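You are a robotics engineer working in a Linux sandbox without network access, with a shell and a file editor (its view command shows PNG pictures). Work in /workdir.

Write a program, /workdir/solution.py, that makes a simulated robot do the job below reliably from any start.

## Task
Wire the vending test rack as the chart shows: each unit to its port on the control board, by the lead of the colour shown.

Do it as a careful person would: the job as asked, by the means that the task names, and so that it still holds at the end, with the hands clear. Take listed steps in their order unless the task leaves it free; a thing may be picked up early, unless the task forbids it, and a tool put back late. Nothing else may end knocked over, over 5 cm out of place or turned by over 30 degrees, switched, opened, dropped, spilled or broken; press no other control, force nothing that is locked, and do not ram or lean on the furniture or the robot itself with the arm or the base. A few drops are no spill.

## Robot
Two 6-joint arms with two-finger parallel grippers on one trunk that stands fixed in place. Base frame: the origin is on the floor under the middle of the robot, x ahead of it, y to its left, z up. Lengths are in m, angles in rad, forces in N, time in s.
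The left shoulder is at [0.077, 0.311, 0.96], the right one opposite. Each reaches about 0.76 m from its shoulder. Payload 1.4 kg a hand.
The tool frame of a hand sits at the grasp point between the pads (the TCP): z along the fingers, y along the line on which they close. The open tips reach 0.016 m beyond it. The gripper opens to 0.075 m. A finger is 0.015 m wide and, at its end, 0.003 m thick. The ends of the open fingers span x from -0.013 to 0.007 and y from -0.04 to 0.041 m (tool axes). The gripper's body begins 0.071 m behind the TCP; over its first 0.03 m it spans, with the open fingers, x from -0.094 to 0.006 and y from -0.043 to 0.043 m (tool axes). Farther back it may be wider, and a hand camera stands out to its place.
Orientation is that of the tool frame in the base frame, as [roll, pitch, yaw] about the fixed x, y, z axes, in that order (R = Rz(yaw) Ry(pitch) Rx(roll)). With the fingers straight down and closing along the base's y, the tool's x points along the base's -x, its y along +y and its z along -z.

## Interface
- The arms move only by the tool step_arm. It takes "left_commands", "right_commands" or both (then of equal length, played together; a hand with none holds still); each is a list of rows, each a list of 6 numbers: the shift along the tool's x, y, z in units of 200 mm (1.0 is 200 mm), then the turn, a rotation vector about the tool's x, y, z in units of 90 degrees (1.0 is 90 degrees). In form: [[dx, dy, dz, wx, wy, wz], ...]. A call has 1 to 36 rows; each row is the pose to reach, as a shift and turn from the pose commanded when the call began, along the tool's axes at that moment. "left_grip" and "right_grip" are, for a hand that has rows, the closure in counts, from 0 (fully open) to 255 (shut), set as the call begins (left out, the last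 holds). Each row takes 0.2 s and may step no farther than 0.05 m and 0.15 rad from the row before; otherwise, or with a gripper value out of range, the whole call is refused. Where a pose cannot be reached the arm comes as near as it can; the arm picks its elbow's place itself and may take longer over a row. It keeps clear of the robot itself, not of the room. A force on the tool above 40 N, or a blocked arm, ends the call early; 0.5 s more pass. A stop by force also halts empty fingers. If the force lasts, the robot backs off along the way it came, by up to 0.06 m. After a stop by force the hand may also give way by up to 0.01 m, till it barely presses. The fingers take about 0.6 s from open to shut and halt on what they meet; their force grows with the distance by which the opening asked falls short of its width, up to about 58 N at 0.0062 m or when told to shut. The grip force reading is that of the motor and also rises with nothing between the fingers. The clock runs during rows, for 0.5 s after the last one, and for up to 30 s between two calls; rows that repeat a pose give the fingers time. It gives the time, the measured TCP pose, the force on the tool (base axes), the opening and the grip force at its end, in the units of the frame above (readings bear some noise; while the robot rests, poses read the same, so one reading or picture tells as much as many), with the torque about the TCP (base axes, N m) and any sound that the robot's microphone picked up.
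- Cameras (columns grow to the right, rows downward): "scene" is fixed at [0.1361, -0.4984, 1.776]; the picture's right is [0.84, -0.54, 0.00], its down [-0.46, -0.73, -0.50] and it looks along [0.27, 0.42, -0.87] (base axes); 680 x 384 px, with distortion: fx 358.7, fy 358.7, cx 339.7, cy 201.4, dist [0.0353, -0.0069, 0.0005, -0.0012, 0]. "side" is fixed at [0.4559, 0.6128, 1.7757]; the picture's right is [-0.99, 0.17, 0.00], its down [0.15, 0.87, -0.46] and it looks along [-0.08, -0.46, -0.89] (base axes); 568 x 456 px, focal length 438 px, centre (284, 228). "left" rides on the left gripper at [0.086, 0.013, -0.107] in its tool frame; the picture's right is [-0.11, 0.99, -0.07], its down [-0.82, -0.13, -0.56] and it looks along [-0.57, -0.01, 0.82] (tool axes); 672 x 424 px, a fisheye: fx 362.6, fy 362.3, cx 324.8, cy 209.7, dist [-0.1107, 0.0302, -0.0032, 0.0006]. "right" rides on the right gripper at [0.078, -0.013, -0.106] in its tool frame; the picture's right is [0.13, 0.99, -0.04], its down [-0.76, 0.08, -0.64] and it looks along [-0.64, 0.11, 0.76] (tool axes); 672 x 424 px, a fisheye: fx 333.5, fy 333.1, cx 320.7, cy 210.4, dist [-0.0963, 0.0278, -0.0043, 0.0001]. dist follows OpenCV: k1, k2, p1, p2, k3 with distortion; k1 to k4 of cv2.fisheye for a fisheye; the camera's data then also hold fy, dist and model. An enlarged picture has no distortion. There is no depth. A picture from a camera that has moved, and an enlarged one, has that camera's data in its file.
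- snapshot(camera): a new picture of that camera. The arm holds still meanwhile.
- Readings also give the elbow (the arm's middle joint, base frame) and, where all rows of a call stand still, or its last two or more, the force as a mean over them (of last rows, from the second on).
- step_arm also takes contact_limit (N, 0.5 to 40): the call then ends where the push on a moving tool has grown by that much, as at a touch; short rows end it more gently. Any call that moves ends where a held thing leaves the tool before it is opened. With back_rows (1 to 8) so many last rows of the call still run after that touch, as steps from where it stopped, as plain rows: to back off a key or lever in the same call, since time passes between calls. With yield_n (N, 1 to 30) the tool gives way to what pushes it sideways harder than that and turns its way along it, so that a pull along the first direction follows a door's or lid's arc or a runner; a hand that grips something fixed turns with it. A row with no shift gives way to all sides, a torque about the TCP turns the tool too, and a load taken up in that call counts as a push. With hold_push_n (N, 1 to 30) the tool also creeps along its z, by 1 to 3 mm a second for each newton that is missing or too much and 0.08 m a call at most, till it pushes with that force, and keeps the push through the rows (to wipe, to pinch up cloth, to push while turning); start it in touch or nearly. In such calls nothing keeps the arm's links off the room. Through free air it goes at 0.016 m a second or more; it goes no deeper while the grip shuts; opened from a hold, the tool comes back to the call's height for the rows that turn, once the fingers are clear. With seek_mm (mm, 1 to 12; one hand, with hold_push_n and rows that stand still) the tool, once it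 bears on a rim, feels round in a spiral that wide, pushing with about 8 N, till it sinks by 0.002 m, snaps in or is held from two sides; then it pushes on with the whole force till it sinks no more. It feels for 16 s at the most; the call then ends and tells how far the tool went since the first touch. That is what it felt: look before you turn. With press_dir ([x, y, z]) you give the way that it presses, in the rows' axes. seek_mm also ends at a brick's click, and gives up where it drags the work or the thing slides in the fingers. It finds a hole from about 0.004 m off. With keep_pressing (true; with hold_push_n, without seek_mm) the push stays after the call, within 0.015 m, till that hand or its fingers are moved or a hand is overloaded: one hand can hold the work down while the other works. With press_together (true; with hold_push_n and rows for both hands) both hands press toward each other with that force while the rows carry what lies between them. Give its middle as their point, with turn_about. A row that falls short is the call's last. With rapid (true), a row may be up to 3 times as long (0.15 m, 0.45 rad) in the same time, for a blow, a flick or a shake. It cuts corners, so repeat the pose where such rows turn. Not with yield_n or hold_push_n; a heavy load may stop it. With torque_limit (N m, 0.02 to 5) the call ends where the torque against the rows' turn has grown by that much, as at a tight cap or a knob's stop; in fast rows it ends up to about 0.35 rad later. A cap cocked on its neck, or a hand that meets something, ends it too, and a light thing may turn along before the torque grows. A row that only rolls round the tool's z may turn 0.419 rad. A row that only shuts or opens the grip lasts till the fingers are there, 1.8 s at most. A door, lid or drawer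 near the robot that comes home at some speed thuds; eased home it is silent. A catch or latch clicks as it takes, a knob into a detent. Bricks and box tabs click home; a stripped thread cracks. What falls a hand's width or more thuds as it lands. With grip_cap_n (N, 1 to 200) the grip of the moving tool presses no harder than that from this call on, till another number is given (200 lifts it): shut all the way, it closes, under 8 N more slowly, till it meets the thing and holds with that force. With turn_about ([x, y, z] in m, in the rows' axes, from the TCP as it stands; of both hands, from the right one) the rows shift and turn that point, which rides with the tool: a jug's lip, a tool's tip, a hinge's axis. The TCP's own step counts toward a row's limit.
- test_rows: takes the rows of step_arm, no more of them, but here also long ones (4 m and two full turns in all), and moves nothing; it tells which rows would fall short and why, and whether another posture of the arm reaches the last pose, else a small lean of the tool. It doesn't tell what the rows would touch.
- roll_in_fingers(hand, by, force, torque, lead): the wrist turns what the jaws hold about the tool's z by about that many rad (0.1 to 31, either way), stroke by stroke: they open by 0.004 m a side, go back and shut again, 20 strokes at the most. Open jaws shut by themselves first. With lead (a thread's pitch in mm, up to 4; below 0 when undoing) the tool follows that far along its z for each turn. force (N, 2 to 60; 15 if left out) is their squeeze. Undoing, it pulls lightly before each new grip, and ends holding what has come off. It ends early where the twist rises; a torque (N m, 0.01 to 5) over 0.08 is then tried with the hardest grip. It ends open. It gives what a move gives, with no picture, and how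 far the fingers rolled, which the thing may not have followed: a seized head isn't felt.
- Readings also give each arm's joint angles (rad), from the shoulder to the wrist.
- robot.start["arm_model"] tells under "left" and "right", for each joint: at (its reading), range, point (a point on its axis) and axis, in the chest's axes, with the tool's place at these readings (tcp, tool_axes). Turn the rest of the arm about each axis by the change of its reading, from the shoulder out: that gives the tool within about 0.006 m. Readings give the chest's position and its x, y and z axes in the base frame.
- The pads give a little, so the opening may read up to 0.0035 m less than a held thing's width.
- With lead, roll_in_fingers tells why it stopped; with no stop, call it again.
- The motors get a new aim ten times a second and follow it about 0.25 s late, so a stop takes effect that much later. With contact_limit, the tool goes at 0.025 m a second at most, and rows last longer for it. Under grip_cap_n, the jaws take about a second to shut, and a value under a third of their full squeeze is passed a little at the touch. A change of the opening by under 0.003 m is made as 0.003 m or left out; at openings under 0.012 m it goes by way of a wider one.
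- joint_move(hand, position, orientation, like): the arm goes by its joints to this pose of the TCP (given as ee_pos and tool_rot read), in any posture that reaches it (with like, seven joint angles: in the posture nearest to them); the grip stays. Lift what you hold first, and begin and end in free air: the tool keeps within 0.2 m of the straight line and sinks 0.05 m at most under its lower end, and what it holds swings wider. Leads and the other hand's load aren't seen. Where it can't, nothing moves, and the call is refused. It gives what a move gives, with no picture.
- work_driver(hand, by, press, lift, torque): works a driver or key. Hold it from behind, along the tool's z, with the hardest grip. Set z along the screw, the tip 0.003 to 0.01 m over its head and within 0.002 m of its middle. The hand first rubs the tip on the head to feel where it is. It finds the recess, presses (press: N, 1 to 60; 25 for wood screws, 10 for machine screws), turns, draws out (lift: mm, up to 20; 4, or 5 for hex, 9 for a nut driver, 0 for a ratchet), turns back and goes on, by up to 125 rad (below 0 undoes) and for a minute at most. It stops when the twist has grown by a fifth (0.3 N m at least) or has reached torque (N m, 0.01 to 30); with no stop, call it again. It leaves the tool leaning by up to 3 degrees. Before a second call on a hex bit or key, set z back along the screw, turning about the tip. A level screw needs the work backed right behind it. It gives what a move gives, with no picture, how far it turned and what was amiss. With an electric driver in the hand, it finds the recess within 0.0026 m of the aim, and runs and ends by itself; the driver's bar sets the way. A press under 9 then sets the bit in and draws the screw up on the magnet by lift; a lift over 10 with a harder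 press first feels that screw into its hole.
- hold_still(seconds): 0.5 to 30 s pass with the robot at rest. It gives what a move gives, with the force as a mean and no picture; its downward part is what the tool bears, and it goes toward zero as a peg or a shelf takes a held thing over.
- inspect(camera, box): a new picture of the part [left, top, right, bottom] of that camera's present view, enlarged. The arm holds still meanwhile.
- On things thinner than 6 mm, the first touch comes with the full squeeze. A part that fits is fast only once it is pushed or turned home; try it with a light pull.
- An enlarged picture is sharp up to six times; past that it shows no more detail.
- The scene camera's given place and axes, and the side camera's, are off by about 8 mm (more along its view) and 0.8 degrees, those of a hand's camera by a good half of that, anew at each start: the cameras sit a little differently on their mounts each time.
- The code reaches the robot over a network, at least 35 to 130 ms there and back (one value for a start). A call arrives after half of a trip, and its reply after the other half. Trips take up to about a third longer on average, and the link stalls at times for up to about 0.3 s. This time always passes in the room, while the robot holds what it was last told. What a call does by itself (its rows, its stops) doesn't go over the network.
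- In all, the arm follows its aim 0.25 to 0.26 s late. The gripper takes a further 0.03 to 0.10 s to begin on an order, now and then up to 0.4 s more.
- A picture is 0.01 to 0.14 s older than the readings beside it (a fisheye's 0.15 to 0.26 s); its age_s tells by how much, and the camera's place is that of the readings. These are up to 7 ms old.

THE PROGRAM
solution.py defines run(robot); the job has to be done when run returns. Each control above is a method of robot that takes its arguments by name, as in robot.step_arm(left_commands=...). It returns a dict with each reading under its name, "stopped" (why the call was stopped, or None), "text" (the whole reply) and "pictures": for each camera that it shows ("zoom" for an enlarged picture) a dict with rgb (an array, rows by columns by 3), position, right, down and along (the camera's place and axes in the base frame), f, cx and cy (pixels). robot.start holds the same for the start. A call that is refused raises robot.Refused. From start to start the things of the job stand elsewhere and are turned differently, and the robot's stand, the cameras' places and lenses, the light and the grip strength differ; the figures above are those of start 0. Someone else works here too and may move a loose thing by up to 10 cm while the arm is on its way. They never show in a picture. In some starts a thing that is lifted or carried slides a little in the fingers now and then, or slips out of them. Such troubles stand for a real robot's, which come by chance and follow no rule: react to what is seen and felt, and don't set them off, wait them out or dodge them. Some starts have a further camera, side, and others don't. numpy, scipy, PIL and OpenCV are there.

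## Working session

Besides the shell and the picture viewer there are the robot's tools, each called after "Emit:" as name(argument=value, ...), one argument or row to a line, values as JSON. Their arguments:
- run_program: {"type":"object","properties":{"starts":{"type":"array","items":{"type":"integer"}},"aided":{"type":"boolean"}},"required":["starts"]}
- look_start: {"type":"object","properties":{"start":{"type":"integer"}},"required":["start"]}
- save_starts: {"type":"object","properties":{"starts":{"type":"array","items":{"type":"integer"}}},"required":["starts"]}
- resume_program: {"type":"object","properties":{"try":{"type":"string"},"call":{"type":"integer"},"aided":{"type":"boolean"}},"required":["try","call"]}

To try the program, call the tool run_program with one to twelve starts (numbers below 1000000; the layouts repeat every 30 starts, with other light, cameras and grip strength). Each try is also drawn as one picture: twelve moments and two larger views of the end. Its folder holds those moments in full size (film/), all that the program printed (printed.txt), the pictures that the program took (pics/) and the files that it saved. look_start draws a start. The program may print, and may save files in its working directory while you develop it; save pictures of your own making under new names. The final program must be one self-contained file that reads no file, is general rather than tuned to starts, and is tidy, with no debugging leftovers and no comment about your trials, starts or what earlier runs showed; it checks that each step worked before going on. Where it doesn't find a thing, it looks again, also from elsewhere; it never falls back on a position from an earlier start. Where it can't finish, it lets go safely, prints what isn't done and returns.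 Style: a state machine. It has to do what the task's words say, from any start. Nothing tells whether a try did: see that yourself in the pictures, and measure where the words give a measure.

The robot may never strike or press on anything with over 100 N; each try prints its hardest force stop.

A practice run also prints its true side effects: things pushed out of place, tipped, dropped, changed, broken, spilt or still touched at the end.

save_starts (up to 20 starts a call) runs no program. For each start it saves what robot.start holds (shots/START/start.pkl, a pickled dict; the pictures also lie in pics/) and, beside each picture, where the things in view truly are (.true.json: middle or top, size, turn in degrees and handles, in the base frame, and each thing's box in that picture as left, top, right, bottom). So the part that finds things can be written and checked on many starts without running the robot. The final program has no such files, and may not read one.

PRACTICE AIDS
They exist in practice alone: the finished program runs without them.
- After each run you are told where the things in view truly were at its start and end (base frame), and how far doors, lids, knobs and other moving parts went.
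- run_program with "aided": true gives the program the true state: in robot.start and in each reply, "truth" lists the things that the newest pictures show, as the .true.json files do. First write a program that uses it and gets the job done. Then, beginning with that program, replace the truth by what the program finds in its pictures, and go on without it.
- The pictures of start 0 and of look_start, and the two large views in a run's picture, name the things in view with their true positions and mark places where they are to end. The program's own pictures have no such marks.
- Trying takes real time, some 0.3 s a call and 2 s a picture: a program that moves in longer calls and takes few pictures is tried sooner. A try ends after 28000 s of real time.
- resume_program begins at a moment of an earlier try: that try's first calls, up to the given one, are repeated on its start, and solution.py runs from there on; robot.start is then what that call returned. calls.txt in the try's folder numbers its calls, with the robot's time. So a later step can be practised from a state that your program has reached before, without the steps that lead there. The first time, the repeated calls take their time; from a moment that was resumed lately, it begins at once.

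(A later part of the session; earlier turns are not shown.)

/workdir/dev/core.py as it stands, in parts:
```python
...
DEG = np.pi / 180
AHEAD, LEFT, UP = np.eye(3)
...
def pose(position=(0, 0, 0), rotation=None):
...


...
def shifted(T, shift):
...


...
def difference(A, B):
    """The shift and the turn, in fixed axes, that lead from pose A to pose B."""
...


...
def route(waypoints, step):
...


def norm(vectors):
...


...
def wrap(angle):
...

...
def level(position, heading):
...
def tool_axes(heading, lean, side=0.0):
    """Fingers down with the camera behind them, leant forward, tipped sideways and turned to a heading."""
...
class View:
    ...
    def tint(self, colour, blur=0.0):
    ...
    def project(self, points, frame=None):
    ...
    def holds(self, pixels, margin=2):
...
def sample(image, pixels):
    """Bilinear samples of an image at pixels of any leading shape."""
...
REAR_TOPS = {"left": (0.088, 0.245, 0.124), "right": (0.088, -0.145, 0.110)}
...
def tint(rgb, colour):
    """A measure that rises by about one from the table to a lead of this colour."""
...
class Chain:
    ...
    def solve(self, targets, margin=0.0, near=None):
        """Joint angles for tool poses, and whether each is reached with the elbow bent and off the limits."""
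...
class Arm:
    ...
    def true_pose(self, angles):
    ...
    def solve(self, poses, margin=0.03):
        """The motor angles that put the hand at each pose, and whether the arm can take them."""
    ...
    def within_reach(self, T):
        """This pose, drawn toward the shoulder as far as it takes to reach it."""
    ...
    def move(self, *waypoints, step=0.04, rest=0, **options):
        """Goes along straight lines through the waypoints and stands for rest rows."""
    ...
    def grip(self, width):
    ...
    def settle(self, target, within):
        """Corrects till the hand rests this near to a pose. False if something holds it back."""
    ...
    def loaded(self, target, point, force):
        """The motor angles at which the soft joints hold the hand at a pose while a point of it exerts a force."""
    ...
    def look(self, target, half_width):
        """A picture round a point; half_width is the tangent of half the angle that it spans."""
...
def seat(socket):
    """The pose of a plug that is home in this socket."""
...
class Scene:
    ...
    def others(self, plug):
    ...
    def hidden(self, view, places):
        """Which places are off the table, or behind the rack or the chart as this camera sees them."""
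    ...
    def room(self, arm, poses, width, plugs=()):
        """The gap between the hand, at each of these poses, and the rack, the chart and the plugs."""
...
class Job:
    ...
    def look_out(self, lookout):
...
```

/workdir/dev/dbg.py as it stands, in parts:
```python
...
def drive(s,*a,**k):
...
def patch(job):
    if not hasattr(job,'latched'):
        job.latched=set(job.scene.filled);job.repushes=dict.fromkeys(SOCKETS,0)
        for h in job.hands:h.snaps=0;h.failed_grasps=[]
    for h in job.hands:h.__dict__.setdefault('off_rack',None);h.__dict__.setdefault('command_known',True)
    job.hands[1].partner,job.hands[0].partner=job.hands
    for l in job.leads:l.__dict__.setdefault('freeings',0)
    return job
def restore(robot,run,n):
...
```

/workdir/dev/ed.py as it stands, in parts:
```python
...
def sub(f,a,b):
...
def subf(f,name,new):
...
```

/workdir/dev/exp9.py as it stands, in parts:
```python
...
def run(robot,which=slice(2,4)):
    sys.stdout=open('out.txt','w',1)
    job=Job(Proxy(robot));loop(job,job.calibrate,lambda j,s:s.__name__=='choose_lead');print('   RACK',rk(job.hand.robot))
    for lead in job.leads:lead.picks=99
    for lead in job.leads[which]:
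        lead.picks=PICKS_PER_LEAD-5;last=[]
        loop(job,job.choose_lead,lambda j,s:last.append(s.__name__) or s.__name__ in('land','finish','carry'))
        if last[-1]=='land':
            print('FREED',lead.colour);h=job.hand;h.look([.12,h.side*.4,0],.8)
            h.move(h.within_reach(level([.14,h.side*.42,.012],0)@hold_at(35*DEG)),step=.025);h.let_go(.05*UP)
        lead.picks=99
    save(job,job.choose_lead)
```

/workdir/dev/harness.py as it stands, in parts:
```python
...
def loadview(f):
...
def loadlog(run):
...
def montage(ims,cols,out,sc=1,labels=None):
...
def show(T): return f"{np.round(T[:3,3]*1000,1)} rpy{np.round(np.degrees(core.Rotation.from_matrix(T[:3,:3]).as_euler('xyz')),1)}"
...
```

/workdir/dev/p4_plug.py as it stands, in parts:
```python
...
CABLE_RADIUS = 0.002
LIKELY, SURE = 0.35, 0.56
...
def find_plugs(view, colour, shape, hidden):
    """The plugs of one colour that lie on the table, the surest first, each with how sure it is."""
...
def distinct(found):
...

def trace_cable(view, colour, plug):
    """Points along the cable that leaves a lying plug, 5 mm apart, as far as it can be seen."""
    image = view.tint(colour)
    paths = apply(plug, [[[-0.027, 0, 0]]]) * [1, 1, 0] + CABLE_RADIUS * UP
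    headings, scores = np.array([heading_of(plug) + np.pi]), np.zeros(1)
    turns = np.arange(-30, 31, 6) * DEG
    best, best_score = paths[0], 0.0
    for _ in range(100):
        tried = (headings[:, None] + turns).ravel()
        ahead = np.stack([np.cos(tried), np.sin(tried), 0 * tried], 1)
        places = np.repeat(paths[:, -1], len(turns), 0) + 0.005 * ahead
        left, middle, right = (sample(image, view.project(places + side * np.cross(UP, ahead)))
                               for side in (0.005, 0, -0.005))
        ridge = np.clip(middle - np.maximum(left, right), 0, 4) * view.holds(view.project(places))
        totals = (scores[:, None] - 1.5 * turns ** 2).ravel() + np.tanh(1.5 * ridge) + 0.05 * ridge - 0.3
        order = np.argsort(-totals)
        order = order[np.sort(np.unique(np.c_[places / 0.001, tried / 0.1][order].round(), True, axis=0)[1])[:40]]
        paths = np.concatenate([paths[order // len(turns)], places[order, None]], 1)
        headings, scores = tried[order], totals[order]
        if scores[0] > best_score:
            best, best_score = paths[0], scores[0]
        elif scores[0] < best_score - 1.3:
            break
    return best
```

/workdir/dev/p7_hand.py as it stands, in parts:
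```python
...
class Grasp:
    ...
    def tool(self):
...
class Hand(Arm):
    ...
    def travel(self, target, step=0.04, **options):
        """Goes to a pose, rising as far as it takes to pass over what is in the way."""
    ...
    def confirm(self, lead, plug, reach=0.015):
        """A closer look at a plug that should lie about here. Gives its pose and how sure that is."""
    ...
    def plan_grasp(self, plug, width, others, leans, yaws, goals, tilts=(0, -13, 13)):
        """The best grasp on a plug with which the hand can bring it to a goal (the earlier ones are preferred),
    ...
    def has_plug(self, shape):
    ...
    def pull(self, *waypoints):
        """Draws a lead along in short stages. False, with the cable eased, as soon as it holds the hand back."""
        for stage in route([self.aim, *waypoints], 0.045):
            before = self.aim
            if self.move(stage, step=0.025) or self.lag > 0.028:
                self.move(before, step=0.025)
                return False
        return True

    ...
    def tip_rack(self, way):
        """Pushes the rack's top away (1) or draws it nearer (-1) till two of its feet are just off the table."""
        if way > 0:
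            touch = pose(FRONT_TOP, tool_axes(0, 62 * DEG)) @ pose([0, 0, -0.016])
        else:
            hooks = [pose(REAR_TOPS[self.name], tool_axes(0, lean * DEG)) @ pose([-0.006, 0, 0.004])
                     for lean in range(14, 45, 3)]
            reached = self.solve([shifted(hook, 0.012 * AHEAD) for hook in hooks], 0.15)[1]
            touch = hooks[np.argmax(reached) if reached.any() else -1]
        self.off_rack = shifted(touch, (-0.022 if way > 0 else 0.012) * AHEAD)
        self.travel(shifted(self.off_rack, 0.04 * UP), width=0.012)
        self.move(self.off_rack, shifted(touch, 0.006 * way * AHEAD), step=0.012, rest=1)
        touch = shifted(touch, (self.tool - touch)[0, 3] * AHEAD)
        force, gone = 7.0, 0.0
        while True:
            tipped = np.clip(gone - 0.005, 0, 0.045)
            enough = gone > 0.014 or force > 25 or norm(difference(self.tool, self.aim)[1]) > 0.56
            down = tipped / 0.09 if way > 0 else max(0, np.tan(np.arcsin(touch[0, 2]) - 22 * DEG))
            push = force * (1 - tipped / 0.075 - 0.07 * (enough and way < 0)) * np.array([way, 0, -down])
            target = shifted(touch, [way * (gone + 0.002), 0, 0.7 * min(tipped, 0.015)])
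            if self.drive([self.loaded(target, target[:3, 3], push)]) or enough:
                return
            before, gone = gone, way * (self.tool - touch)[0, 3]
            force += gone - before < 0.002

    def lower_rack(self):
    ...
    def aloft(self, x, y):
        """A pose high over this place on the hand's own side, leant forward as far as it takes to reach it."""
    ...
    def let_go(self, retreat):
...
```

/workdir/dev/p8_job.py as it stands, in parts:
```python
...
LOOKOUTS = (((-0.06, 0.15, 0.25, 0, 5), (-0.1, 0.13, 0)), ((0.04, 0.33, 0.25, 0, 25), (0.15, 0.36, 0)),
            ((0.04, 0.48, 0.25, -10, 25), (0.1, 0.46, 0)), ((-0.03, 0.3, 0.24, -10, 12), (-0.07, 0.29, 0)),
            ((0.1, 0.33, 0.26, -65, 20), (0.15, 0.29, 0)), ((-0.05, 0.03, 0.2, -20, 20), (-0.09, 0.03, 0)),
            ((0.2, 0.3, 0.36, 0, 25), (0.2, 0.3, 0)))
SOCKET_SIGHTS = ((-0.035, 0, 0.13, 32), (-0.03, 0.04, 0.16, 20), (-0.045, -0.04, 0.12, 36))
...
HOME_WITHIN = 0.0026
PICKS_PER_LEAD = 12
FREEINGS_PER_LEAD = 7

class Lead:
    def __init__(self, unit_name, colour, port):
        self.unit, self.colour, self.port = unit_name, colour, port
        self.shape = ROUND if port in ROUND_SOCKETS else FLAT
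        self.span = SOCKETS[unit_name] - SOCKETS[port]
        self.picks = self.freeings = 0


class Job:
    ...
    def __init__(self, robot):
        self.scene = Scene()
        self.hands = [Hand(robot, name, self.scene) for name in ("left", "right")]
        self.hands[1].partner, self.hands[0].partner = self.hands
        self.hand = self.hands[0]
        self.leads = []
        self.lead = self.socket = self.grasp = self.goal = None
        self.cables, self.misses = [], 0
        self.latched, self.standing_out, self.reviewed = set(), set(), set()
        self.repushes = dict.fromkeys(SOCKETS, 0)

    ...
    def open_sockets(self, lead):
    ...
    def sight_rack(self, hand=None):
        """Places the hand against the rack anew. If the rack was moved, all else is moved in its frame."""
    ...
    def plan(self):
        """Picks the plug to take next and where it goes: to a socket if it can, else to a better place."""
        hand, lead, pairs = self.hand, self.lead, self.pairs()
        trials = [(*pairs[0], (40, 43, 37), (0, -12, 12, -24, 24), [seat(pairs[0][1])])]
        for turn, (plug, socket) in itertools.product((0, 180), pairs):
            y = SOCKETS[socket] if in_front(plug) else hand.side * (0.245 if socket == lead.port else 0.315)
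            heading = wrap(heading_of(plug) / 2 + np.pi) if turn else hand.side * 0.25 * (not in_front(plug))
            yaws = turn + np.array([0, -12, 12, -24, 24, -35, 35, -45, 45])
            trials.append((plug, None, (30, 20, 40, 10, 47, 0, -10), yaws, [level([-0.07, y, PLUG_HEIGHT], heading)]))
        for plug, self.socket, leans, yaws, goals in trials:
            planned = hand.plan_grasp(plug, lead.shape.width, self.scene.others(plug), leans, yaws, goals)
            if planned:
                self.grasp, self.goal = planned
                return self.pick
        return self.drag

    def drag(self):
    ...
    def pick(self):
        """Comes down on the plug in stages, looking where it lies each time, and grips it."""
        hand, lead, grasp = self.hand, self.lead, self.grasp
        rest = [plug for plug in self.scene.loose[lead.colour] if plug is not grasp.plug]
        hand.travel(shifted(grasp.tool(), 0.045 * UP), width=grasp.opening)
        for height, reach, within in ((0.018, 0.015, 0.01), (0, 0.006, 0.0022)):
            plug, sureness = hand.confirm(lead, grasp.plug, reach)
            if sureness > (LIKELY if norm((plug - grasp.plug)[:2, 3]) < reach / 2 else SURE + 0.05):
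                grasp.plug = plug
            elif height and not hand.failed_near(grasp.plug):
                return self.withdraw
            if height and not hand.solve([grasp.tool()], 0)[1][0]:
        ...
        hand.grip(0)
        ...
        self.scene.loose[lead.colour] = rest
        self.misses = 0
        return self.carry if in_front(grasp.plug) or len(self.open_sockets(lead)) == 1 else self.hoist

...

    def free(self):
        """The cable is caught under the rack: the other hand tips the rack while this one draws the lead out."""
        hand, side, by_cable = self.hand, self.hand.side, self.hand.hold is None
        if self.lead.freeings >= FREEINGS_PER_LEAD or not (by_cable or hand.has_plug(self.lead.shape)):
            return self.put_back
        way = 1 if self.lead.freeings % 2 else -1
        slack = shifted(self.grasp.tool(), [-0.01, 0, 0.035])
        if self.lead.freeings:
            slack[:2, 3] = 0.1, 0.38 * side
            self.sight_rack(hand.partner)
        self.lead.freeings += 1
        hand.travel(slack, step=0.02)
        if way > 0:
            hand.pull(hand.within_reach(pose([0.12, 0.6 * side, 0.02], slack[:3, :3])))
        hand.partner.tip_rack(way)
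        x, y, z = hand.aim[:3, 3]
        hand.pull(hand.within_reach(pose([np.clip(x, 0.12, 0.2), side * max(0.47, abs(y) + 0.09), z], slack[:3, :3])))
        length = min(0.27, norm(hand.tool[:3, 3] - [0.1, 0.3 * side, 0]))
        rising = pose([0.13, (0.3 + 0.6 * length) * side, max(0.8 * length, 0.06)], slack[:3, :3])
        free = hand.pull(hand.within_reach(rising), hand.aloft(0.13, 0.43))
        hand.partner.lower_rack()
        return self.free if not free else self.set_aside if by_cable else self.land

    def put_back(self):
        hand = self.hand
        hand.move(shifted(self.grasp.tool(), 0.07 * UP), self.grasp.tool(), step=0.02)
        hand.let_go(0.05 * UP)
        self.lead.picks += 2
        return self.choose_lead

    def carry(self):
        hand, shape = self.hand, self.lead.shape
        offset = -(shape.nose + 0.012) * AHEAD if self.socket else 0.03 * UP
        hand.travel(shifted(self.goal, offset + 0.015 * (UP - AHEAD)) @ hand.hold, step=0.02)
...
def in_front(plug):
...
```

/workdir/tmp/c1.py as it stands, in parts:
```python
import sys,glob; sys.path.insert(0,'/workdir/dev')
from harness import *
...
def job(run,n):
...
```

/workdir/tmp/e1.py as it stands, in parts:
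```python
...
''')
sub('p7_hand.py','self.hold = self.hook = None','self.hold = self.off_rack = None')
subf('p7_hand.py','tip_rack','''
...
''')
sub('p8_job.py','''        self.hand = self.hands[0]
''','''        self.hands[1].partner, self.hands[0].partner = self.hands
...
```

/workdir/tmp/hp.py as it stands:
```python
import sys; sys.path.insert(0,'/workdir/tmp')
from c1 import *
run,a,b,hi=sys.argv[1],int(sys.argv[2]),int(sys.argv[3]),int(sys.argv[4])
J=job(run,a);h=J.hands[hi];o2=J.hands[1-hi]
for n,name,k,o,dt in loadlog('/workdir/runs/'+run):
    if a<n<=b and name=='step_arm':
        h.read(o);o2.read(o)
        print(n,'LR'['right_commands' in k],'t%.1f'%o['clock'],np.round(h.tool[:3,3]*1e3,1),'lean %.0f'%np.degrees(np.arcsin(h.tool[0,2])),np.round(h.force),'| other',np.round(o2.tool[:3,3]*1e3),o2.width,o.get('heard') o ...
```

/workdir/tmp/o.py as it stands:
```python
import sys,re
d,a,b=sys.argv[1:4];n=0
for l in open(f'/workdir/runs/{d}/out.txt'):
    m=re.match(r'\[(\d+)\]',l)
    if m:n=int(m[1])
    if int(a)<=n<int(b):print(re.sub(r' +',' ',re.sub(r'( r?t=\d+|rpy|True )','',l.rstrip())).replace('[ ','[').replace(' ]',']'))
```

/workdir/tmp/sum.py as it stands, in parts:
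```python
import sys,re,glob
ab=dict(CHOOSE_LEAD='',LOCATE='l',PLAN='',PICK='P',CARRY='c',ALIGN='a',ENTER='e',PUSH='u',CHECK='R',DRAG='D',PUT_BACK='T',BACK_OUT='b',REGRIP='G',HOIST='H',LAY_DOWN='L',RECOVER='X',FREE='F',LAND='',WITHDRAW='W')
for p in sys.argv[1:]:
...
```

View /workdir/tmp/a.png

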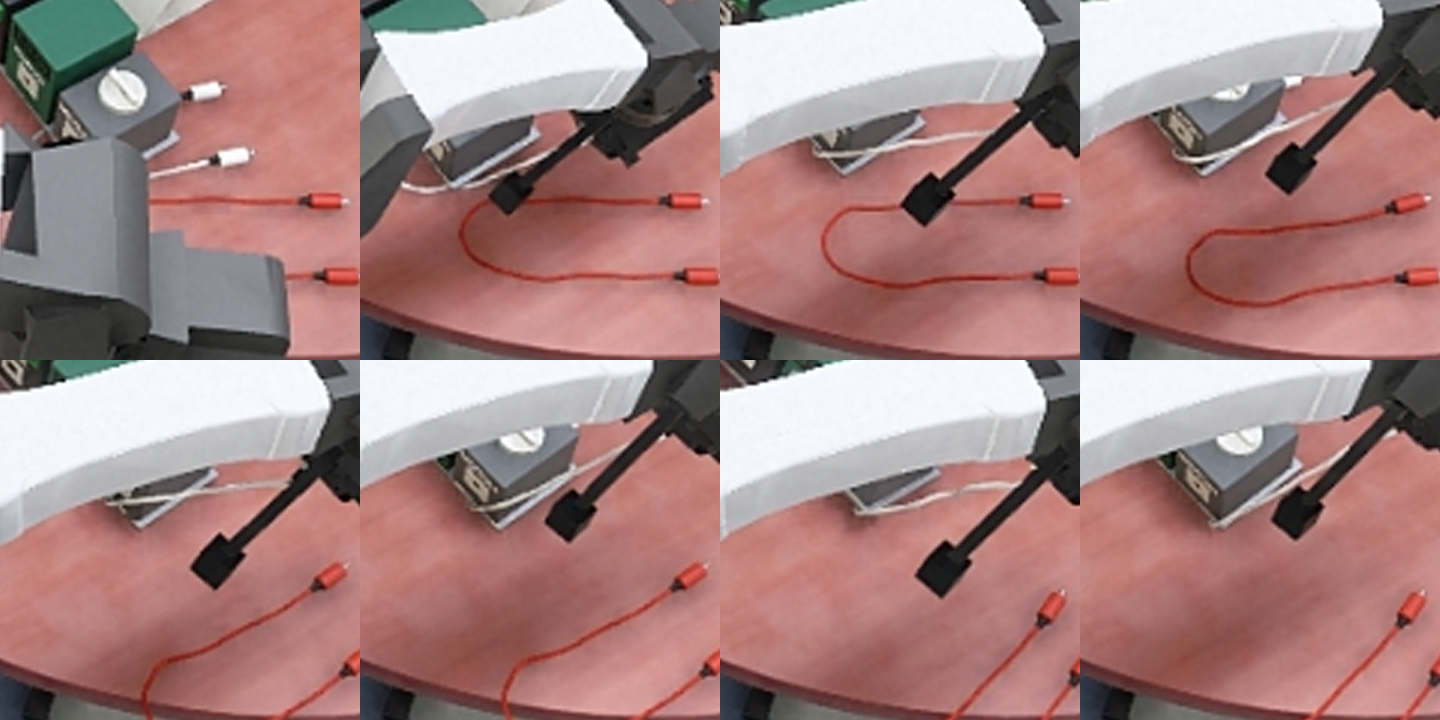

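```bash
cd /workdir
cat > tmp/q.py <<'E'
import sys; sys.path.insert(0,'/workdir/tmp')
from mh import *
from c1 import job
ims=[]
for s in(38,70):
    d=f'/workdir/runs/035_start{s}';J=job(f'035_start{s}',44)
    f=sorted(glob.glob(d+'/v/*look_out.pkl'))[-1];v=loadview(f);print(f,[len(c) for c in J.cables],[show(p) for p in J.scene.loose['white']])
    im=v.rgb.astype(np.uint8).copy()
    for c in J.cables:
        for p in v.project(c):cv2.circle(im,tuple(map(int,p)),1,(0,0,255),-1)
    t=v.tint('white');ims+=[im[::-1,::-1],np.dstack([(t-t.max()+2)*127]*3)[::-1,::-1]]
montage(ims,2,'/workdir/tmp/a.png',.8)
E
python3 tmp/q.py
```

```text
/workdir/runs/035_start38/v/0044_r_look_out.pkl [2, 2] ['[ 241.1 -311.4    7.6] rpy[-0.4 -3.6  4.2]', '[ 238.  -241.2    5.6] rpy[ 1.  -2.   3.8]']
/workdir/runs/035_start70/v/0044_r_look_out.pkl [9, 8] ['[ 241.  -295.9    4.7] rpy[-2.9 -1.7 -0.4]', '[ 241.5 -365.7    3.9] rpy[-1.6 -1.3 -0.4]']
```

View /workdir/tmp/a.png

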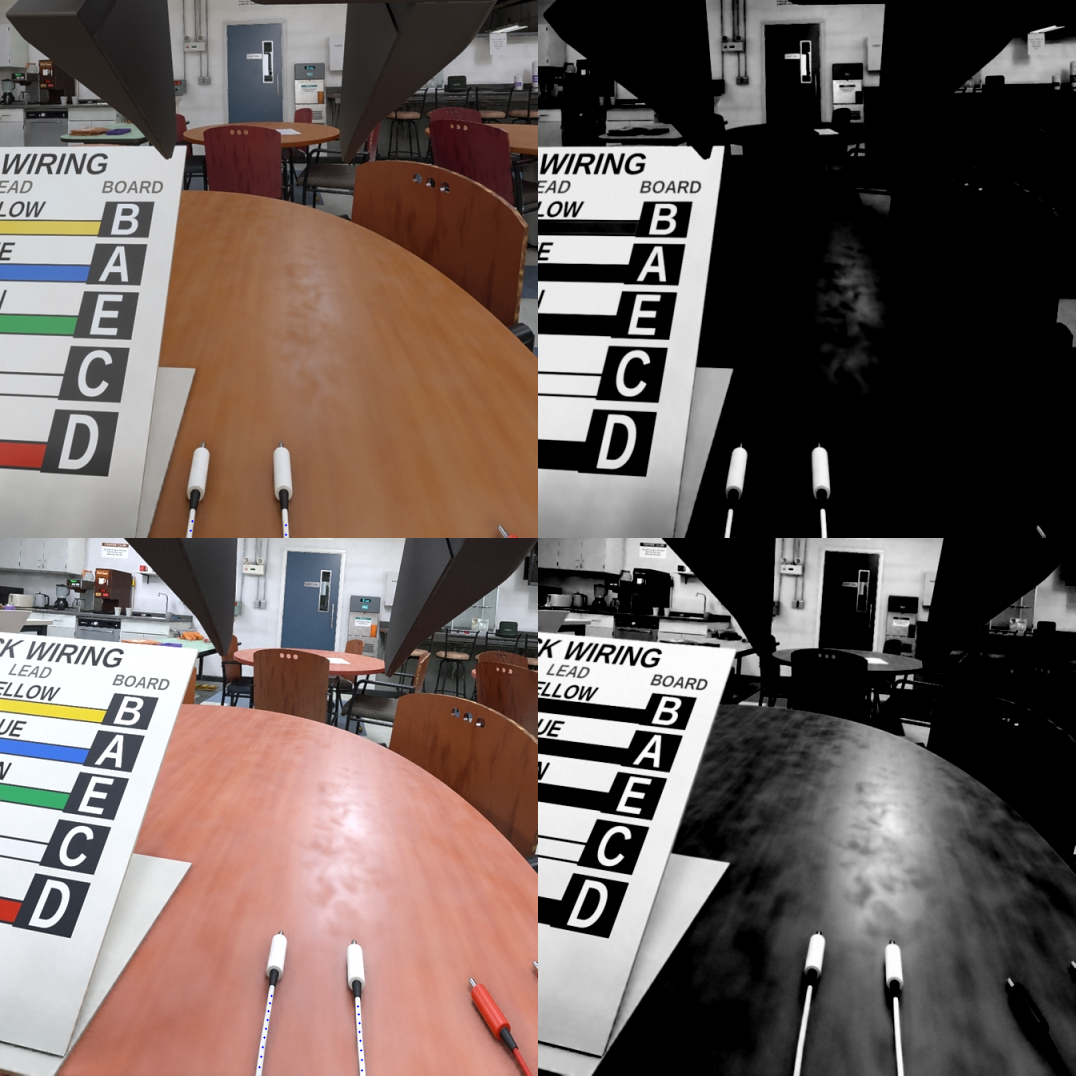

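```bash
cd /workdir && cat > tmp/e.py <<'E'
import sys; sys.path.insert(0,'/workdir/dev')
from ed import *
sub('p4_plug.py','''def trace_cable(view, colour, plug):
    """Points along the cable that leaves a lying plug, 5 mm apart, as far as it can be seen."""
    image = view.tint(colour)
''','''def trace_cable(views, colour, plug, hidden):
    """Points along the cable that leaves a lying plug, 5 mm apart, as far as these views show it."""
''')
sub('p4_plug.py','''        left, middle, right = (sample(image, view.project(places + side * np.cross(UP, ahead)))
                               for side in (0.005, 0, -0.005))
        ridge = np.clip(middle - np.maximum(left, right), 0, 4) * view.holds(view.project(places))
''','''        ridge = 0
        for view in views:
            left, middle, right = (sample(view.tint(colour), view.project(places + side * np.cross(UP, ahead)))
                                   for side in (0.005, 0, -0.005))
            shown = view.holds(view.project(places)) & ~hidden(view, places)
            ridge = np.maximum(ridge, np.minimum(middle - np.maximum(left, right), 4) * shown)
''')
sub('p4_plug.py','best_score - 1.3','best_score - 2.5')
sub('p4_plug.py','for _ in range(100):','for _ in range(50):')
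sub('p7_hand.py','route([self.aim, *waypoints], 0.045):','route([self.aim, *waypoints], 0.03):')
sub('p7_hand.py','''            hooks = [pose(REAR_TOPS[self.name], tool_axes(0, lean * DEG)) @ pose([-0.006, 0, 0.004])
                     for lean in range(14, 45, 3)]
''','''            hooks = [pose(REAR_TOPS[self.name], tool_axes(0, lean * DEG, 30 * DEG)) @ pose([-0.006, 0, 0.006])
                     for lean in range(14, 45, 3)]
''')
sub('p8_job.py','((0.2, 0.3, 0.36, 0, 25), (0.2, 0.3, 0)))','((0.2, 0.3, 0.36, 0, 25), (0.38, 0.3, 0)))')
sub('p8_job.py','PICKS_PER_LEAD = 12\nFREEINGS_PER_LEAD = 7','PICKS_PER_LEAD = 16\nTIPPINGS_PER_LEAD = 8')
sub('p8_job.py','        self.picks = self.freeings = 0\n','        self.picks, self.tippings, self.caught = 0, 0, False\n')
sub('p8_job.py','self.cables, self.misses = [], 0','self.misses, self.ways_to_tip = 0, []')
subf('p8_job.py','locate','''
    def lookouts_near(self, plugs):
        middle = np.mean([plug[:3, 3] for plug in plugs], 0) * [1, self.hand.side, 1]
        return sorted(LOOKOUTS, key=lambda lookout: norm(middle - lookout[1]))

    def locate(self):
        """Finds the lead's loose plugs, looking first where they were last."""
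        hand, lead, scene = self.hand, self.lead, self.scene
        wanted, found = len(self.open_sockets(lead)), []
        for lookout in self.lookouts_near(scene.loose[lead.colour] or [seat(lead.unit)]):
            for hit in find_plugs(self.look_out(lookout), lead.colour, lead.shape, scene.hidden)[:4]:
                if len(found) < wanted and len(distinct(found + [hit])) > len(found):
                    hit = hit if hit[1] > SURE + 0.1 else hand.confirm(lead, hit[0])
                    found = distinct(found + [hit]) if hit[1] > SURE else found
            if len(found) == wanted:
                break
        scene.loose[lead.colour] = [plug for plug, _ in found]
        if not found:
            lead.picks += 4
            return self.choose_lead
        return self.plan_drag if lead.caught else self.plan
''')
sub('p8_job.py','''                return self.pick
        return self.drag
''','''                return self.pick
        return self.plan_drag
''')
sub('p8_job.py','''                return self.drag
            if not hand.settle''','''                return self.plan_drag
            if not hand.settle''')
subf('p8_job.py','drag','''
    def plan_drag(self):
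        """Picks a place to grip the cable: near a plug that cannot be grasped, or near the corner that holds it."""
        hand, lead, scene = self.hand, self.lead, self.scene
        views = [self.look_out(lookout) for lookout in self.lookouts_near(scene.loose[lead.colour])[:5]]
        cables = [trace_cable(views, lead.colour, plug, scene.hidden) for plug in scene.loose[lead.colour]]
        spots = [(cable, index) for index in range(4, 48, 2) for cable in cables if index + 2 < len(cable)]
        if lead.caught:
            spots.sort(key=lambda spot: norm(spot[0][spot[1]] - [-0.04, 0.29 * hand.side, 0]))
        lead.caught = False
        for cable, index in spots:
            point, along = cable[index] + 0.0015 * UP, cable[index - 2] - cable[index + 2]
            heading = wrap(2 * np.arctan2(along[1], along[0])) / 2
            if in_front(pose(cable[0])):
                place = point + [-0.1 - cable[0, 0], -0.02 * hand.side, 0.01]
            else:
                nearer = max(0.06, norm((cable[0] - hand.shoulder)[:2]) - 0.57)
                place = [max(0.02, point[0] - nearer), hand.side * np.clip(abs(point[1]), 0.4, 0.45), 0.012]
            planned = hand.plan_grasp(level(point, heading), 2 * CABLE_RADIUS, scene.others(None), (30, 40, 20, 46),
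                                      (0, -15, 15, -28, 28, -40, 40, -55, 55), [level(place, heading / 2)], tilts=[0])
            if planned:
                self.grasp, self.goal = planned
                return self.drag
        lead.picks += 3
        return self.choose_lead

    def drag(self):
        """Draws the lead into the open by its cable."""
        hand, grasp = self.hand, self.grasp
        hand.travel(shifted(grasp.tool(), 0.03 * UP), width=grasp.opening)
        if not hand.settle(shifted(grasp.tool(), 0.004 * UP), 0.005):
            return self.withdraw
        hand.drive([hand.loaded(shifted(grasp.tool(), -0.003 * UP), grasp.plug[:3, 3], -2 * UP)] * 2)
        hand.grip(0)
        self.ways_to_tip = [1, -1, 1] if grasp.plug[0, 3] < 0.03 else [-1, 1, -1]
        lifted, end = shifted(grasp.tool(), 0.02 * UP), shifted(self.goal @ grasp.hold, 0.015 * UP)
        follows = hand.pull(lifted, hand.within_reach(shifted(lifted, 0.8 * (end - lifted)[1, 3] * LEFT)), end)
        return self.set_aside if follows else self.free
''')
sub('p8_job.py','''        self.misses = 0
        return self.carry if''','''        is_outer = any(hand.side * (grasp.plug - other)[1, 3] > 0 for other in rest)
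        self.misses, self.ways_to_tip = 0, [-1] if is_outer and not lead.tippings else [-1, 1, -1]
        return self.carry if''')
subf('p8_job.py','free','''
    def free(self):
        """The cable is caught under the rack: the other hand tips the rack while this one draws the lead out."""
        hand, lead, side, by_cable = self.hand, self.lead, self.hand.side, self.hand.hold is None
        if not self.ways_to_tip or lead.tippings >= TIPPINGS_PER_LEAD or not (by_cable or hand.has_plug(lead.shape)):
            return self.put_back
        slack = shifted(self.grasp.tool(), [-0.005, 0, 0.015 if by_cable else 0.035])
        if len(self.ways_to_tip) < 3 and lead.tippings:
            slack[:2, 3] = np.clip(slack[0, 3] - 0.03, 0.03, 0.1), 0.38 * side
        hand.travel(slack, step=0.02)
        if lead.tippings:
            self.sight_rack(hand.partner)
        lead.tippings += 1
        hand.partner.tip_rack(self.ways_to_tip.pop())
        hand.pull(hand.within_reach(pose([min(slack[0, 3], 0.2), 0.47 * side, slack[2, 3]], slack[:3, :3])))
        length = norm(hand.tool[:3, 3] - [0.1, 0.3 * side, 0])
        rising = [np.clip(slack[0, 3], 0.05, 0.13), (0.3 + 0.6 * length) * side, max(0.8 * length, 0.06)]
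        free = hand.pull(hand.within_reach(pose(rising, slack[:3, :3])), hand.aloft(0.13, 0.43))
        hand.partner.lower_rack()
        if not free or not (by_cable or hand.has_plug(lead.shape)):
            return self.free
        return self.set_aside if by_cable else self.land
''')
subf('p8_job.py','put_back','''
    def put_back(self):
        hand = self.hand
        hand.travel(shifted(self.grasp.tool(), 0.03 * UP), step=0.02)
        hand.move(shifted(self.grasp.tool(), 0.003 * UP), step=0.015)
        hand.let_go(0.05 * UP)
        self.lead.picks += 1
        self.lead.caught = True
        return self.choose_lead
''')
sub('dbg.py',"l.__dict__.setdefault('freeings',0)","l.__dict__.setdefault('tippings',0);l.__dict__.setdefault('caught',False)")
sub('exp9.py','PICKS_PER_LEAD-5','PICKS_PER_LEAD-7')
E
python3 tmp/e.py && sh dev/build.sh && python3 -c "import solution" && sed -i "s/DRAG='D',/DRAG='D',PLAN_DRAG='',SET_ASIDE='s',/" tmp/sum.py && cat > tmp/q.py <<'E'
import sys; sys.path.insert(0,'/workdir/tmp')
from c1 import *
for s in(38,70,3):
    J=job(f'035_start{s}',44)
    for h in J.hands:
      for sd in(0,30,-30):
        hooks = [pose(REAR_TOPS[h.name], tool_axes(0, lean * DEG, sd * DEG)) @ pose([-0.006, 0, 0.006]) for lean in range(14, 45, 3)]
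        r=h.solve([shifted(k,.012*AHEAD) for k in hooks],.15)[1];T=hooks[np.argmax(r)]
        A=h.true_pose(h.loaded(T,T[:3,3],np.array([-20,0,0])))[0]
        print(s,h.name,sd,r.any(),14+3*np.argmax(r),'rot %.2f'%norm(difference(T,A)[1]),'room %.3f'%J.scene.room(h,[shifted(T,.012*AHEAD)],.012)[0],end=' | ')
      print()
E
python3 tmp/q.py
```

```text
38 left 0 True 32 rot 0.56 room 0.010 | 38 left 30 True 35 rot 0.51 room 0.004 | 38 left -30 True 32 rot 0.53 room 0.005 | 
38 right 0 True 44 rot 0.51 room 0.010 | 38 right 30 True 35 rot 0.53 room 0.005 | 38 right -30 False 14 rot 0.36 room 0.009 | 
70 left 0 True 23 rot 0.58 room 0.011 | 70 left 30 True 23 rot 0.54 room 0.007 | 70 left -30 True 26 rot 0.52 room 0.006 | 
70 right 0 False 14 rot 0.35 room 0.012 | 70 right 30 True 38 rot 0.52 room 0.004 | 70 right -30 False 14 rot 0.35 room 0.009 | 
3 left 0 True 17 rot 0.59 room 0.011 | 3 left 30 True 17 rot 0.55 room 0.009 | 3 left -30 True 20 rot 0.54 room 0.008 | 
3 right 0 True 29 rot 0.54 room 0.011 | 3 right 30 True 17 rot 0.56 room 0.009 | 3 right -30 True 44 rot 0.42 room 0.002 | 
```

```bash
cd /workdir && cat > solution.py <<'E'
import sys
sys.path.insert(0,'/workdir/dev')
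import exp9
def run(robot): exp9.run(robot,slice(2,4))
E
```

```text
(no output)
```

Emit:
run_program(
  starts=[38,70,6],
  aided=true,
)

```text
start 38: the program ran to its end; ended at 294 s after 225 calls; force stops 0; side effects: none; picture: runs/036_start38/film.png
truly, at the start (base frame, m): yellow lead middle [0.696, 0.332, 0.736]; yellow plug middle [0.804, 0.328, 0.74], turned -111.0 degrees; yellow plug middle [0.779, 0.263, 0.74], turned -111.0 degrees; blue lead middle [0.425, 0.111, 0.736]; blue plug middle [0.507, 0.145, 0.74], turned -91.0 degrees; blue plug middle [0.506, 0.075, 0.74], turned -91.0 degrees; green lead middle [0.427, -0.12, 0.736]; green plug middle [0.509, -0.086, 0.74], turned -91.0 degrees; green plug middle [0.508, -0.156, 0.74], turned -91.0 degrees; white lead middle [0.683, -0.268, 0.736]; white plug middle [0.789, -0.227, 0.74], turned -87.0 degrees; white plug middle [0.793, -0.297, 0.74], turned -87.0 degrees; red lead middle [0.645, -0.521, 0.733]; red plug middle [0.748, -0.458, 0.74], turned -75.0 degrees; red plug middle [0.766, -0.526, 0.74], turned -75.0 degrees
truly, at the end (base frame, m): yellow lead middle [0.639, 0.381, 0.739]; yellow plug middle [0.69, 0.439, 0.745], turned -112.0 degrees; yellow plug middle [0.771, 0.369, 0.74], turned -76.0 degrees; blue lead middle [0.425, 0.111, 0.736]; blue plug middle [0.507, 0.145, 0.74], turned -91.0 degrees; blue plug middle [0.506, 0.075, 0.74], turned -91.0 degrees; green lead middle [0.427, -0.12, 0.736]; green plug middle [0.509, -0.086, 0.74], turned -91.0 degrees; green plug middle [0.508, -0.156, 0.74], turned -91.0 degrees; white lead middle [0.571, -0.356, 0.739]; white plug middle [0.639, -0.373, 0.74], turned -142.0 degrees; white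 plug middle [0.678, -0.404, 0.742], turned -65.0 degrees; red lead middle [0.645, -0.521, 0.733]; red plug middle [0.748, -0.458, 0.74], turned -75.0 degrees; red plug middle [0.766, -0.526, 0.74], turned -75.0 degrees; wiring chart middle [0.799, 0.012, 0.866], turned -90.0 degrees

start 70: the program ran to its end; ended at 205 s after 160 calls; force stops 0; side effects: none; picture: runs/036_start70/film.png
truly, at the start (base frame, m): yellow lead middle [0.559, 0.531, 0.743]; yellow plug middle [0.666, 0.54, 0.747], turned -104.0 degrees; yellow plug middle [0.649, 0.473, 0.747], turned -104.0 degrees; blue lead middle [0.375, 0.258, 0.743]; blue plug middle [0.454, 0.296, 0.747], turned -87.0 degrees; blue plug middle [0.457, 0.227, 0.747], turned -87.0 degrees; green lead middle [0.394, 0.031, 0.743]; green plug middle [0.473, 0.07, 0.747], turned -87.0 degrees; green plug middle [0.478, 0.0, 0.747], turned -87.0 degrees; white lead middle [0.678, -0.189, 0.743]; white plug middle [0.782, -0.145, 0.747], turned -85.0 degrees; white plug middle [0.788, -0.215, 0.747], turned -85.0 degrees; red lead middle [0.684, -0.397, 0.741]; red plug middle [0.778, -0.322, 0.747], turned -68.0 degrees; red plug middle [0.804, -0.387, 0.747], turned -68.0 degrees
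truly, at the end (base frame, m): yellow lead middle [0.509, 0.572, 0.746]; yellow plug middle [0.59, 0.567, 0.747], turned -120.0 degrees; yellow plug middle [0.621, 0.565, 0.757], turned -82.0 degrees; blue lead middle [0.375, 0.258, 0.743]; blue plug middle [0.454, 0.296, 0.747], turned -87.0 degrees; blue plug middle [0.457, 0.227, 0.747], turned -87.0 degrees; green lead middle [0.394, 0.031, 0.743]; green plug middle [0.473, 0.07, 0.747], turned -87.0 degrees; green plug middle [0.478, 0.0, 0.747], turned -87.0 degrees; white lead middle [0.581, -0.259, 0.746]; white plug middle [0.658, -0.299, 0.747], turned -139.0 degrees; white plug middle [0.688, -0.277, 0.75], turned -71.0 degrees; red lead middle [0.684, -0.397, 0.741]; red plug middle [0.778, -0.322, 0.747], turned -68.0 degrees; red plug middle [0.804, -0.387, 0.747], turned -68.0 degrees; vending test rack middle [0.567, 0.135, 0.803], turned -85.0 degrees

start 6: the program ran to its end; ended at 249 s after 198 calls; force stops 0; side effects: none; picture: runs/036_start6/film.png
truly, at the start (base frame, m): yellow lead middle [0.66, 0.441, 0.737]; yellow plug middle [0.768, 0.442, 0.741], turned -109.0 degrees; yellow plug middle [0.745, 0.375, 0.741], turned -109.0 degrees; blue lead middle [0.393, 0.116, 0.737]; blue plug middle [0.471, 0.156, 0.741], turned -86.0 degrees; blue plug middle [0.476, 0.087, 0.741], turned -86.0 degrees; green lead middle [0.388, -0.105, 0.737]; green plug middle [0.472, -0.077, 0.741], turned -94.0 degrees; green plug middle [0.467, -0.147, 0.741], turned -94.0 degrees; white lead middle [0.563, -0.254, 0.737]; white plug middle [0.677, -0.256, 0.742], turned -109.0 degrees; white plug middle [0.653, -0.323, 0.741], turned -109.0 degrees; red lead middle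 [0.577, -0.366, 0.737]; red plug middle [0.693, -0.399, 0.741], turned -123.0 degrees; red plug middle [0.656, -0.458, 0.741], turned -123.0 degrees
truly, at the end (base frame, m): yellow lead middle [0.567, 0.47, 0.74]; yellow plug middle [0.644, 0.447, 0.741], turned -130.0 degrees; yellow plug middle [0.676, 0.456, 0.744], turned -85.0 degrees; blue lead middle [0.393, 0.116, 0.737]; blue plug middle [0.471, 0.156, 0.741], turned -86.0 degrees; blue plug middle [0.476, 0.087, 0.741], turned -86.0 degrees; green lead middle [0.388, -0.105, 0.737]; green plug middle [0.472, -0.077, 0.741], turned -94.0 degrees; green plug middle [0.467, -0.147, 0.741], turned -94.0 degrees; white lead middle [0.564, -0.261, 0.741]; white plug middle [0.676, -0.256, 0.741], turned -109.0 degrees; white plug middle [0.647, -0.338, 0.746], turned -89.0 degrees; red lead middle [0.577, -0.366, 0.737]; red plug middle [0.693, -0.399, 0.741], turned -123.0 degrees; red plug middle [0.656, -0.458, 0.741], turned -123.0 degrees
```

```bash
cd /workdir && R=$(ls runs | tail -1 | cut -c1-3); python3 tmp/fr.py $R; python3 tmp/sum.py $R | grep -v END
```

```text
036_start38
  53 DRAG y 1 [ 45 401 34 ]
  81 HOIST y 0 [110 402 172 ]
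  89 FREE y F z110 20N d(-5,1) 1 [140 466 48 ] 1 [ 95 424 453 ] ([0.602, 0.018, 0.797], -91.0, 2) FREED yellow
  147 DRAG w 1 [ 48 -400 34 ]
  176 HOIST w 0 [ 106 -429 109 ]
  181 FREE w F z127 20N d(-8,3) 1 [ 112 -468 50 ] 1 [ 95 -426 453 ] ([0.6, 0.018, 0.798], -91.0, 3) FREED white
036_start6
  52 HOIST y 1 [106 401 452 ] FREED yellow
  84 HOIST w 0 [ 99 -354 80 ]
  88 FREE w F z125 21N d(-4,-1) 0 [ 104 -381 40 ] 0 [ 96 -353 86 ] ([0.578, 0.03, 0.798], -91.0, 1)
  120 FREE w
  120 PUT_BACK w
  152 DRAG w 1 [ 10 -395 39 ]
036_start70
  52 HOIST y 1 [112 401 453 ] FREED yellow
  87 DRAG w 1 [ 58 -400 33 ]
  112 HOIST w 0 [ 125 -455 153 ]
  119 FREE w F z123 16N d(-13,8) 1 [ 144 -468 49 ] 1 [ 94 -427 452 ] ([0.56, 0.134, 0.807], -85.0, 6) FREED white
036_start6 [198] t=248 rt=180 CHOOSE_LEAD white None 
    yellow@41: l-PH
    white@74: l--PHFFT lDs l---
036_start38 [181] t=239 rt=78 FREE white None 
    yellow@41: l-----------Ds l--PHF
    white@135: l-------Ds l--PHF
036_start70 [119] t=154 rt=80 FREE white None 
    yellow@41: lPH
    white@73: l-----Ds l--PHF
```

```bash
cd /workdir && python3 tmp/o.py 036_start6 124 153 | grep -v confirm | cut -c1-220;  python3 tmp/hp.py 036_start6 152 166 1 | cut -d'|' -f1; cat > tmp/wd.py <<'E'
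import sys; sys.path.insert(0,'/workdir/tmp')
from c1 import *
run,a,b,h=sys.argv[1],int(sys.argv[2]),int(sys.argv[3]),sys.argv[4]
print([(n,o[h+'_width'],o[h+'_grasp_force']) for n,name,k,o,dt in loadlog('/workdir/runs/'+run) if a<n<=b and name=='step_arm'])
E
python3 tmp/wd.py 036_start6 154 164 right; python3 tmp/wd.py 036_start38 149 162 right;  python3 tmp/wd.py 036_start38 55 66 left
```

```text
[124] CHOOSE_LEAD white None ([152. -284.3 7.] [0. 1. -18.], [123.4 -365.8 13.] [0. -28. 4.])
[124] LOCATE white None
[142] PLAN_DRAG white None
 plan_grasp (twist [0. 0. 55.] hold [-10.3 0. 11.] [180. 40. 180.] open 0.026 plug [-26.7 -286.6 3.5] [0. 0. -65.6], [20. -400. 12.] [0. 0. -32.8])
[152] DRAG white None ([152. -284.3 7.] [0. 1. -18.], [123.4 -365.8 13.] [0. -28. 4.])
 settle [-2.4 1.8 0.4]
 pull [10. -395. 39.]
153 R t199.1 [ -35.6 -288.9   45.5] lean 40 [-2. -1.  2.] 
154 R t200.3 [ -39.2 -282.9   18.9] lean 39 [-4. -0.  3.] 
155 R t201.4 [ -38.9 -285.1   17.7] lean 39 [-5. -1.  9.] 
156 R t202.8 [ -36.1 -280.3   17.9] lean 40 [-4.  1.  8.] 
157 R t203.7 [ -42.7 -281.4   16.8] lean 38 [-0.  0. -2.] 
158 R t204.6 [ -39.5 -285.1   31.6] lean 39 [-0.  1.  1.] 
159 R t205.7 [ -37.1 -312.7   32.2] lean 39 [-3.  0.  1.] 
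160 R t206.7 [ -37.2 -342.    32.4] lean 39 [ 5.  2. -4.] 
161 R t207.8 [ -38.8 -371.4   31.6] lean 39 [-1.  0.  0.] 
162 R t208.6 [ -22.4 -380.3   36.9] lean 38 [-7.  1.  2.] 
163 R t209.5 [  -6.3 -387.6   37.6] lean 36 [-6. -1.  2.] 
164 R t210.3 [  10.2 -395.    38.5] lean 33 [-6. -1.  2.] 
165 R t211.2 [  10.4 -394.7   25. ] lean 33 [ 4. -0. -0.] 
166 R t212.6 [  10.3 -395.    24.7] lean 33 [-1.  1.  0.] 
[(155, 0.0265, 0.1), (156, 0.0, 38.3), (157, 0.0, 37.9), (158, 0.0, 38.4), (159, 0.0, 38.0), (160, 0.0, 38.4), (161, 0.0, 38.4), (162, 0.0, 38.3), (163, 0.0, 38.1), (164, 0.0, 38.0)]
[(150, 0.0262, 0.1), (151, 0.0261, 0.0), (152, 0.0013, 52.4), (153, 0.0013, 52.3), (154, 0.0013, 52.0), (155, 0.0013, 51.7), (156, 0.0013, 51.9), (157, 0.0013, 51.8), (158, 0.0013, 52.3), (159, 0.0013, 52.1), (160, 0.0013, 52.4), (161, 0.0012, 51.7), (162, 0.0009, 51.6)]
[(56, 0.0262, 0.0), (57, 0.0262, 0.0), (58, 0.0262, 0.2), (59, 0.0, 39.8), (60, 0.0, 38.9), (61, 0.0, 39.5), (62, 0.0, 39.1), (63, 0.0, 39.2), (64, 0.0, 38.5), (65, 0.0, 38.9), (66, 0.0, 39.6)]
```

```bash
cd /workdir && cat > solution.py <<'E'
import sys
sys.path.insert(0,'/workdir/dev')
from dbg import *
def run(robot):
    job,state=restore(robot,'036_start6',88);sys.stdout=sys.__stdout__
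    h=job.hands[0]
    for lean,side,depth in((26,30,.006),(26,0,.006),(26,0,-.004),(20,0,.012)):
        touch=pose(REAR_TOPS['left'],tool_axes(0,lean*DEG,side*DEG))@pose([-.006,0,depth])
        h.off_rack=shifted(touch,.012*AHEAD);h.travel(shifted(h.off_rack,.04*UP),width=.012)
        h.move(h.off_rack,shifted(touch,-.006*AHEAD),step=.012,rest=1);touch=shifted(touch,(h.tool-touch)[0,3]*AHEAD)
        o=[]
        for F,U in [(7,0),(10,0),(12,0),(14,0)]+[(14,u) for u in range(1,10)]:
            h.drive([h.loaded(shifted(touch,-.005*AHEAD),touch[:3,3],np.array([-F,0,U]))]*2)
            d=(h.tool-touch)[:3,3]*1e3;o.append(f'{F},{U}:({d[0]:.1f},{d[2]:.1f})')
            if d[2]>9 or d[0]<-12:break
        h.robot.snapshot(camera='scene');h.look([.05,.25,.1],.9)
        print(lean,side,depth,' '.join(o),h.robot.rack.get('tilt'));h.lower_rack()
E
```

```text
(no output)
```

Emit:
resume_program(
  try="036_start6",
  call=88,
  aided=true,
)

```text
start 6: the program ran to its end; ended at 221 s after 68 calls; force stops 0; side effects: vr white lead b is still touched; picture: runs/037_start6/film.png
truly, at the start (base frame, m): yellow lead middle [0.66, 0.441, 0.737]; yellow plug middle [0.768, 0.442, 0.741], turned -109.0 degrees; yellow plug middle [0.745, 0.375, 0.741], turned -109.0 degrees; blue lead middle [0.393, 0.116, 0.737]; blue plug middle [0.471, 0.156, 0.741], turned -86.0 degrees; blue plug middle [0.476, 0.087, 0.741], turned -86.0 degrees; green lead middle [0.388, -0.105, 0.737]; green plug middle [0.472, -0.077, 0.741], turned -94.0 degrees; green plug middle [0.467, -0.147, 0.741], turned -94.0 degrees; white lead middle [0.563, -0.254, 0.737]; white plug middle [0.677, -0.256, 0.742], turned -109.0 degrees; white plug middle [0.653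, -0.323, 0.741], turned -109.0 degrees; red lead middle [0.577, -0.366, 0.737]; red plug middle [0.693, -0.399, 0.741], turned -123.0 degrees; red plug middle [0.656, -0.458, 0.741], turned -123.0 degrees
truly, at the end (base frame, m): yellow lead middle [0.567, 0.47, 0.74]; yellow plug middle [0.644, 0.447, 0.741], turned -130.0 degrees; yellow plug middle [0.676, 0.456, 0.744], turned -85.0 degrees; blue lead middle [0.393, 0.116, 0.737]; blue plug middle [0.471, 0.156, 0.741], turned -86.0 degrees; blue plug middle [0.476, 0.087, 0.741], turned -86.0 degrees; green lead middle [0.388, -0.105, 0.737]; green plug middle [0.472, -0.077, 0.741], turned -94.0 degrees; green plug middle [0.467, -0.147, 0.741], turned -94.0 degrees; white lead middle [0.561, -0.259, 0.748]; white plug middle [0.676, -0.256, 0.741], turned -109.0 degrees; white plug middle [0.627, -0.322, 0.807], turned -76.0 degrees; red lead middle [0.577, -0.366, 0.737]; red plug middle [0.693, -0.399, 0.741], turned -123.0 degrees; red plug middle [0.656, -0.458, 0.741], turned -123.0 degrees; vending test rack middle [0.579, 0.03, 0.797], turned -91.0 degrees
26 30 0.006 7,0:(-2.8,4.0) 10,0:(-3.3,4.1) 12,0:(-3.8,4.1) 14,0:(-4.6,4.0) 14,1:(-4.7,4.2) 14,2:(-4.7,4.9) 14,3:(-4.9,5.3) 14,4:(-5.0,5.2) 14,5:(-6.8,9.5) 0
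26 0 0.006 7,0:(-3.6,-2.6) 10,0:(-4.7,-3.0) 12,0:(-5.5,-2.6) 14,0:(-6.0,-2.3) 14,1:(-6.3,-1.8) 14,2:(-6.1,-2.4) 14,3:(-6.0,-1.7) 14,4:(-5.9,-1.4) 14,5:(-7.9,3.7) 14,6:(-9.7,7.0) 14,7:(-11.0,10.2) 0
26 0 -0.004 7,0:(-4.4,-1.0) 10,0:(-5.3,-1.2) 12,0:(-6.0,-1.4) 14,0:(-8.1,-0.4) 14,1:(-8.0,-0.2) 14,2:(-7.7,0.2) 14,3:(-7.9,0.5) 14,4:(-7.8,0.7) 14,5:(-8.2,3.1) 14,6:(-44.6,8.8) 0
20 0 0.012 7,0:(-4.2,-1.3) 10,0:(-5.3,-1.3) 12,0:(-5.5,-1.4) 14,0:(-6.0,-1.5) 14,1:(-6.0,-1.3) 14,2:(-5.5,0.1) 14,3:(-5.7,-0.4) 14,4:(-5.5,-0.4) 14,5:(-6.0,0.8) 14,6:(-14.5,6.7) 5
```

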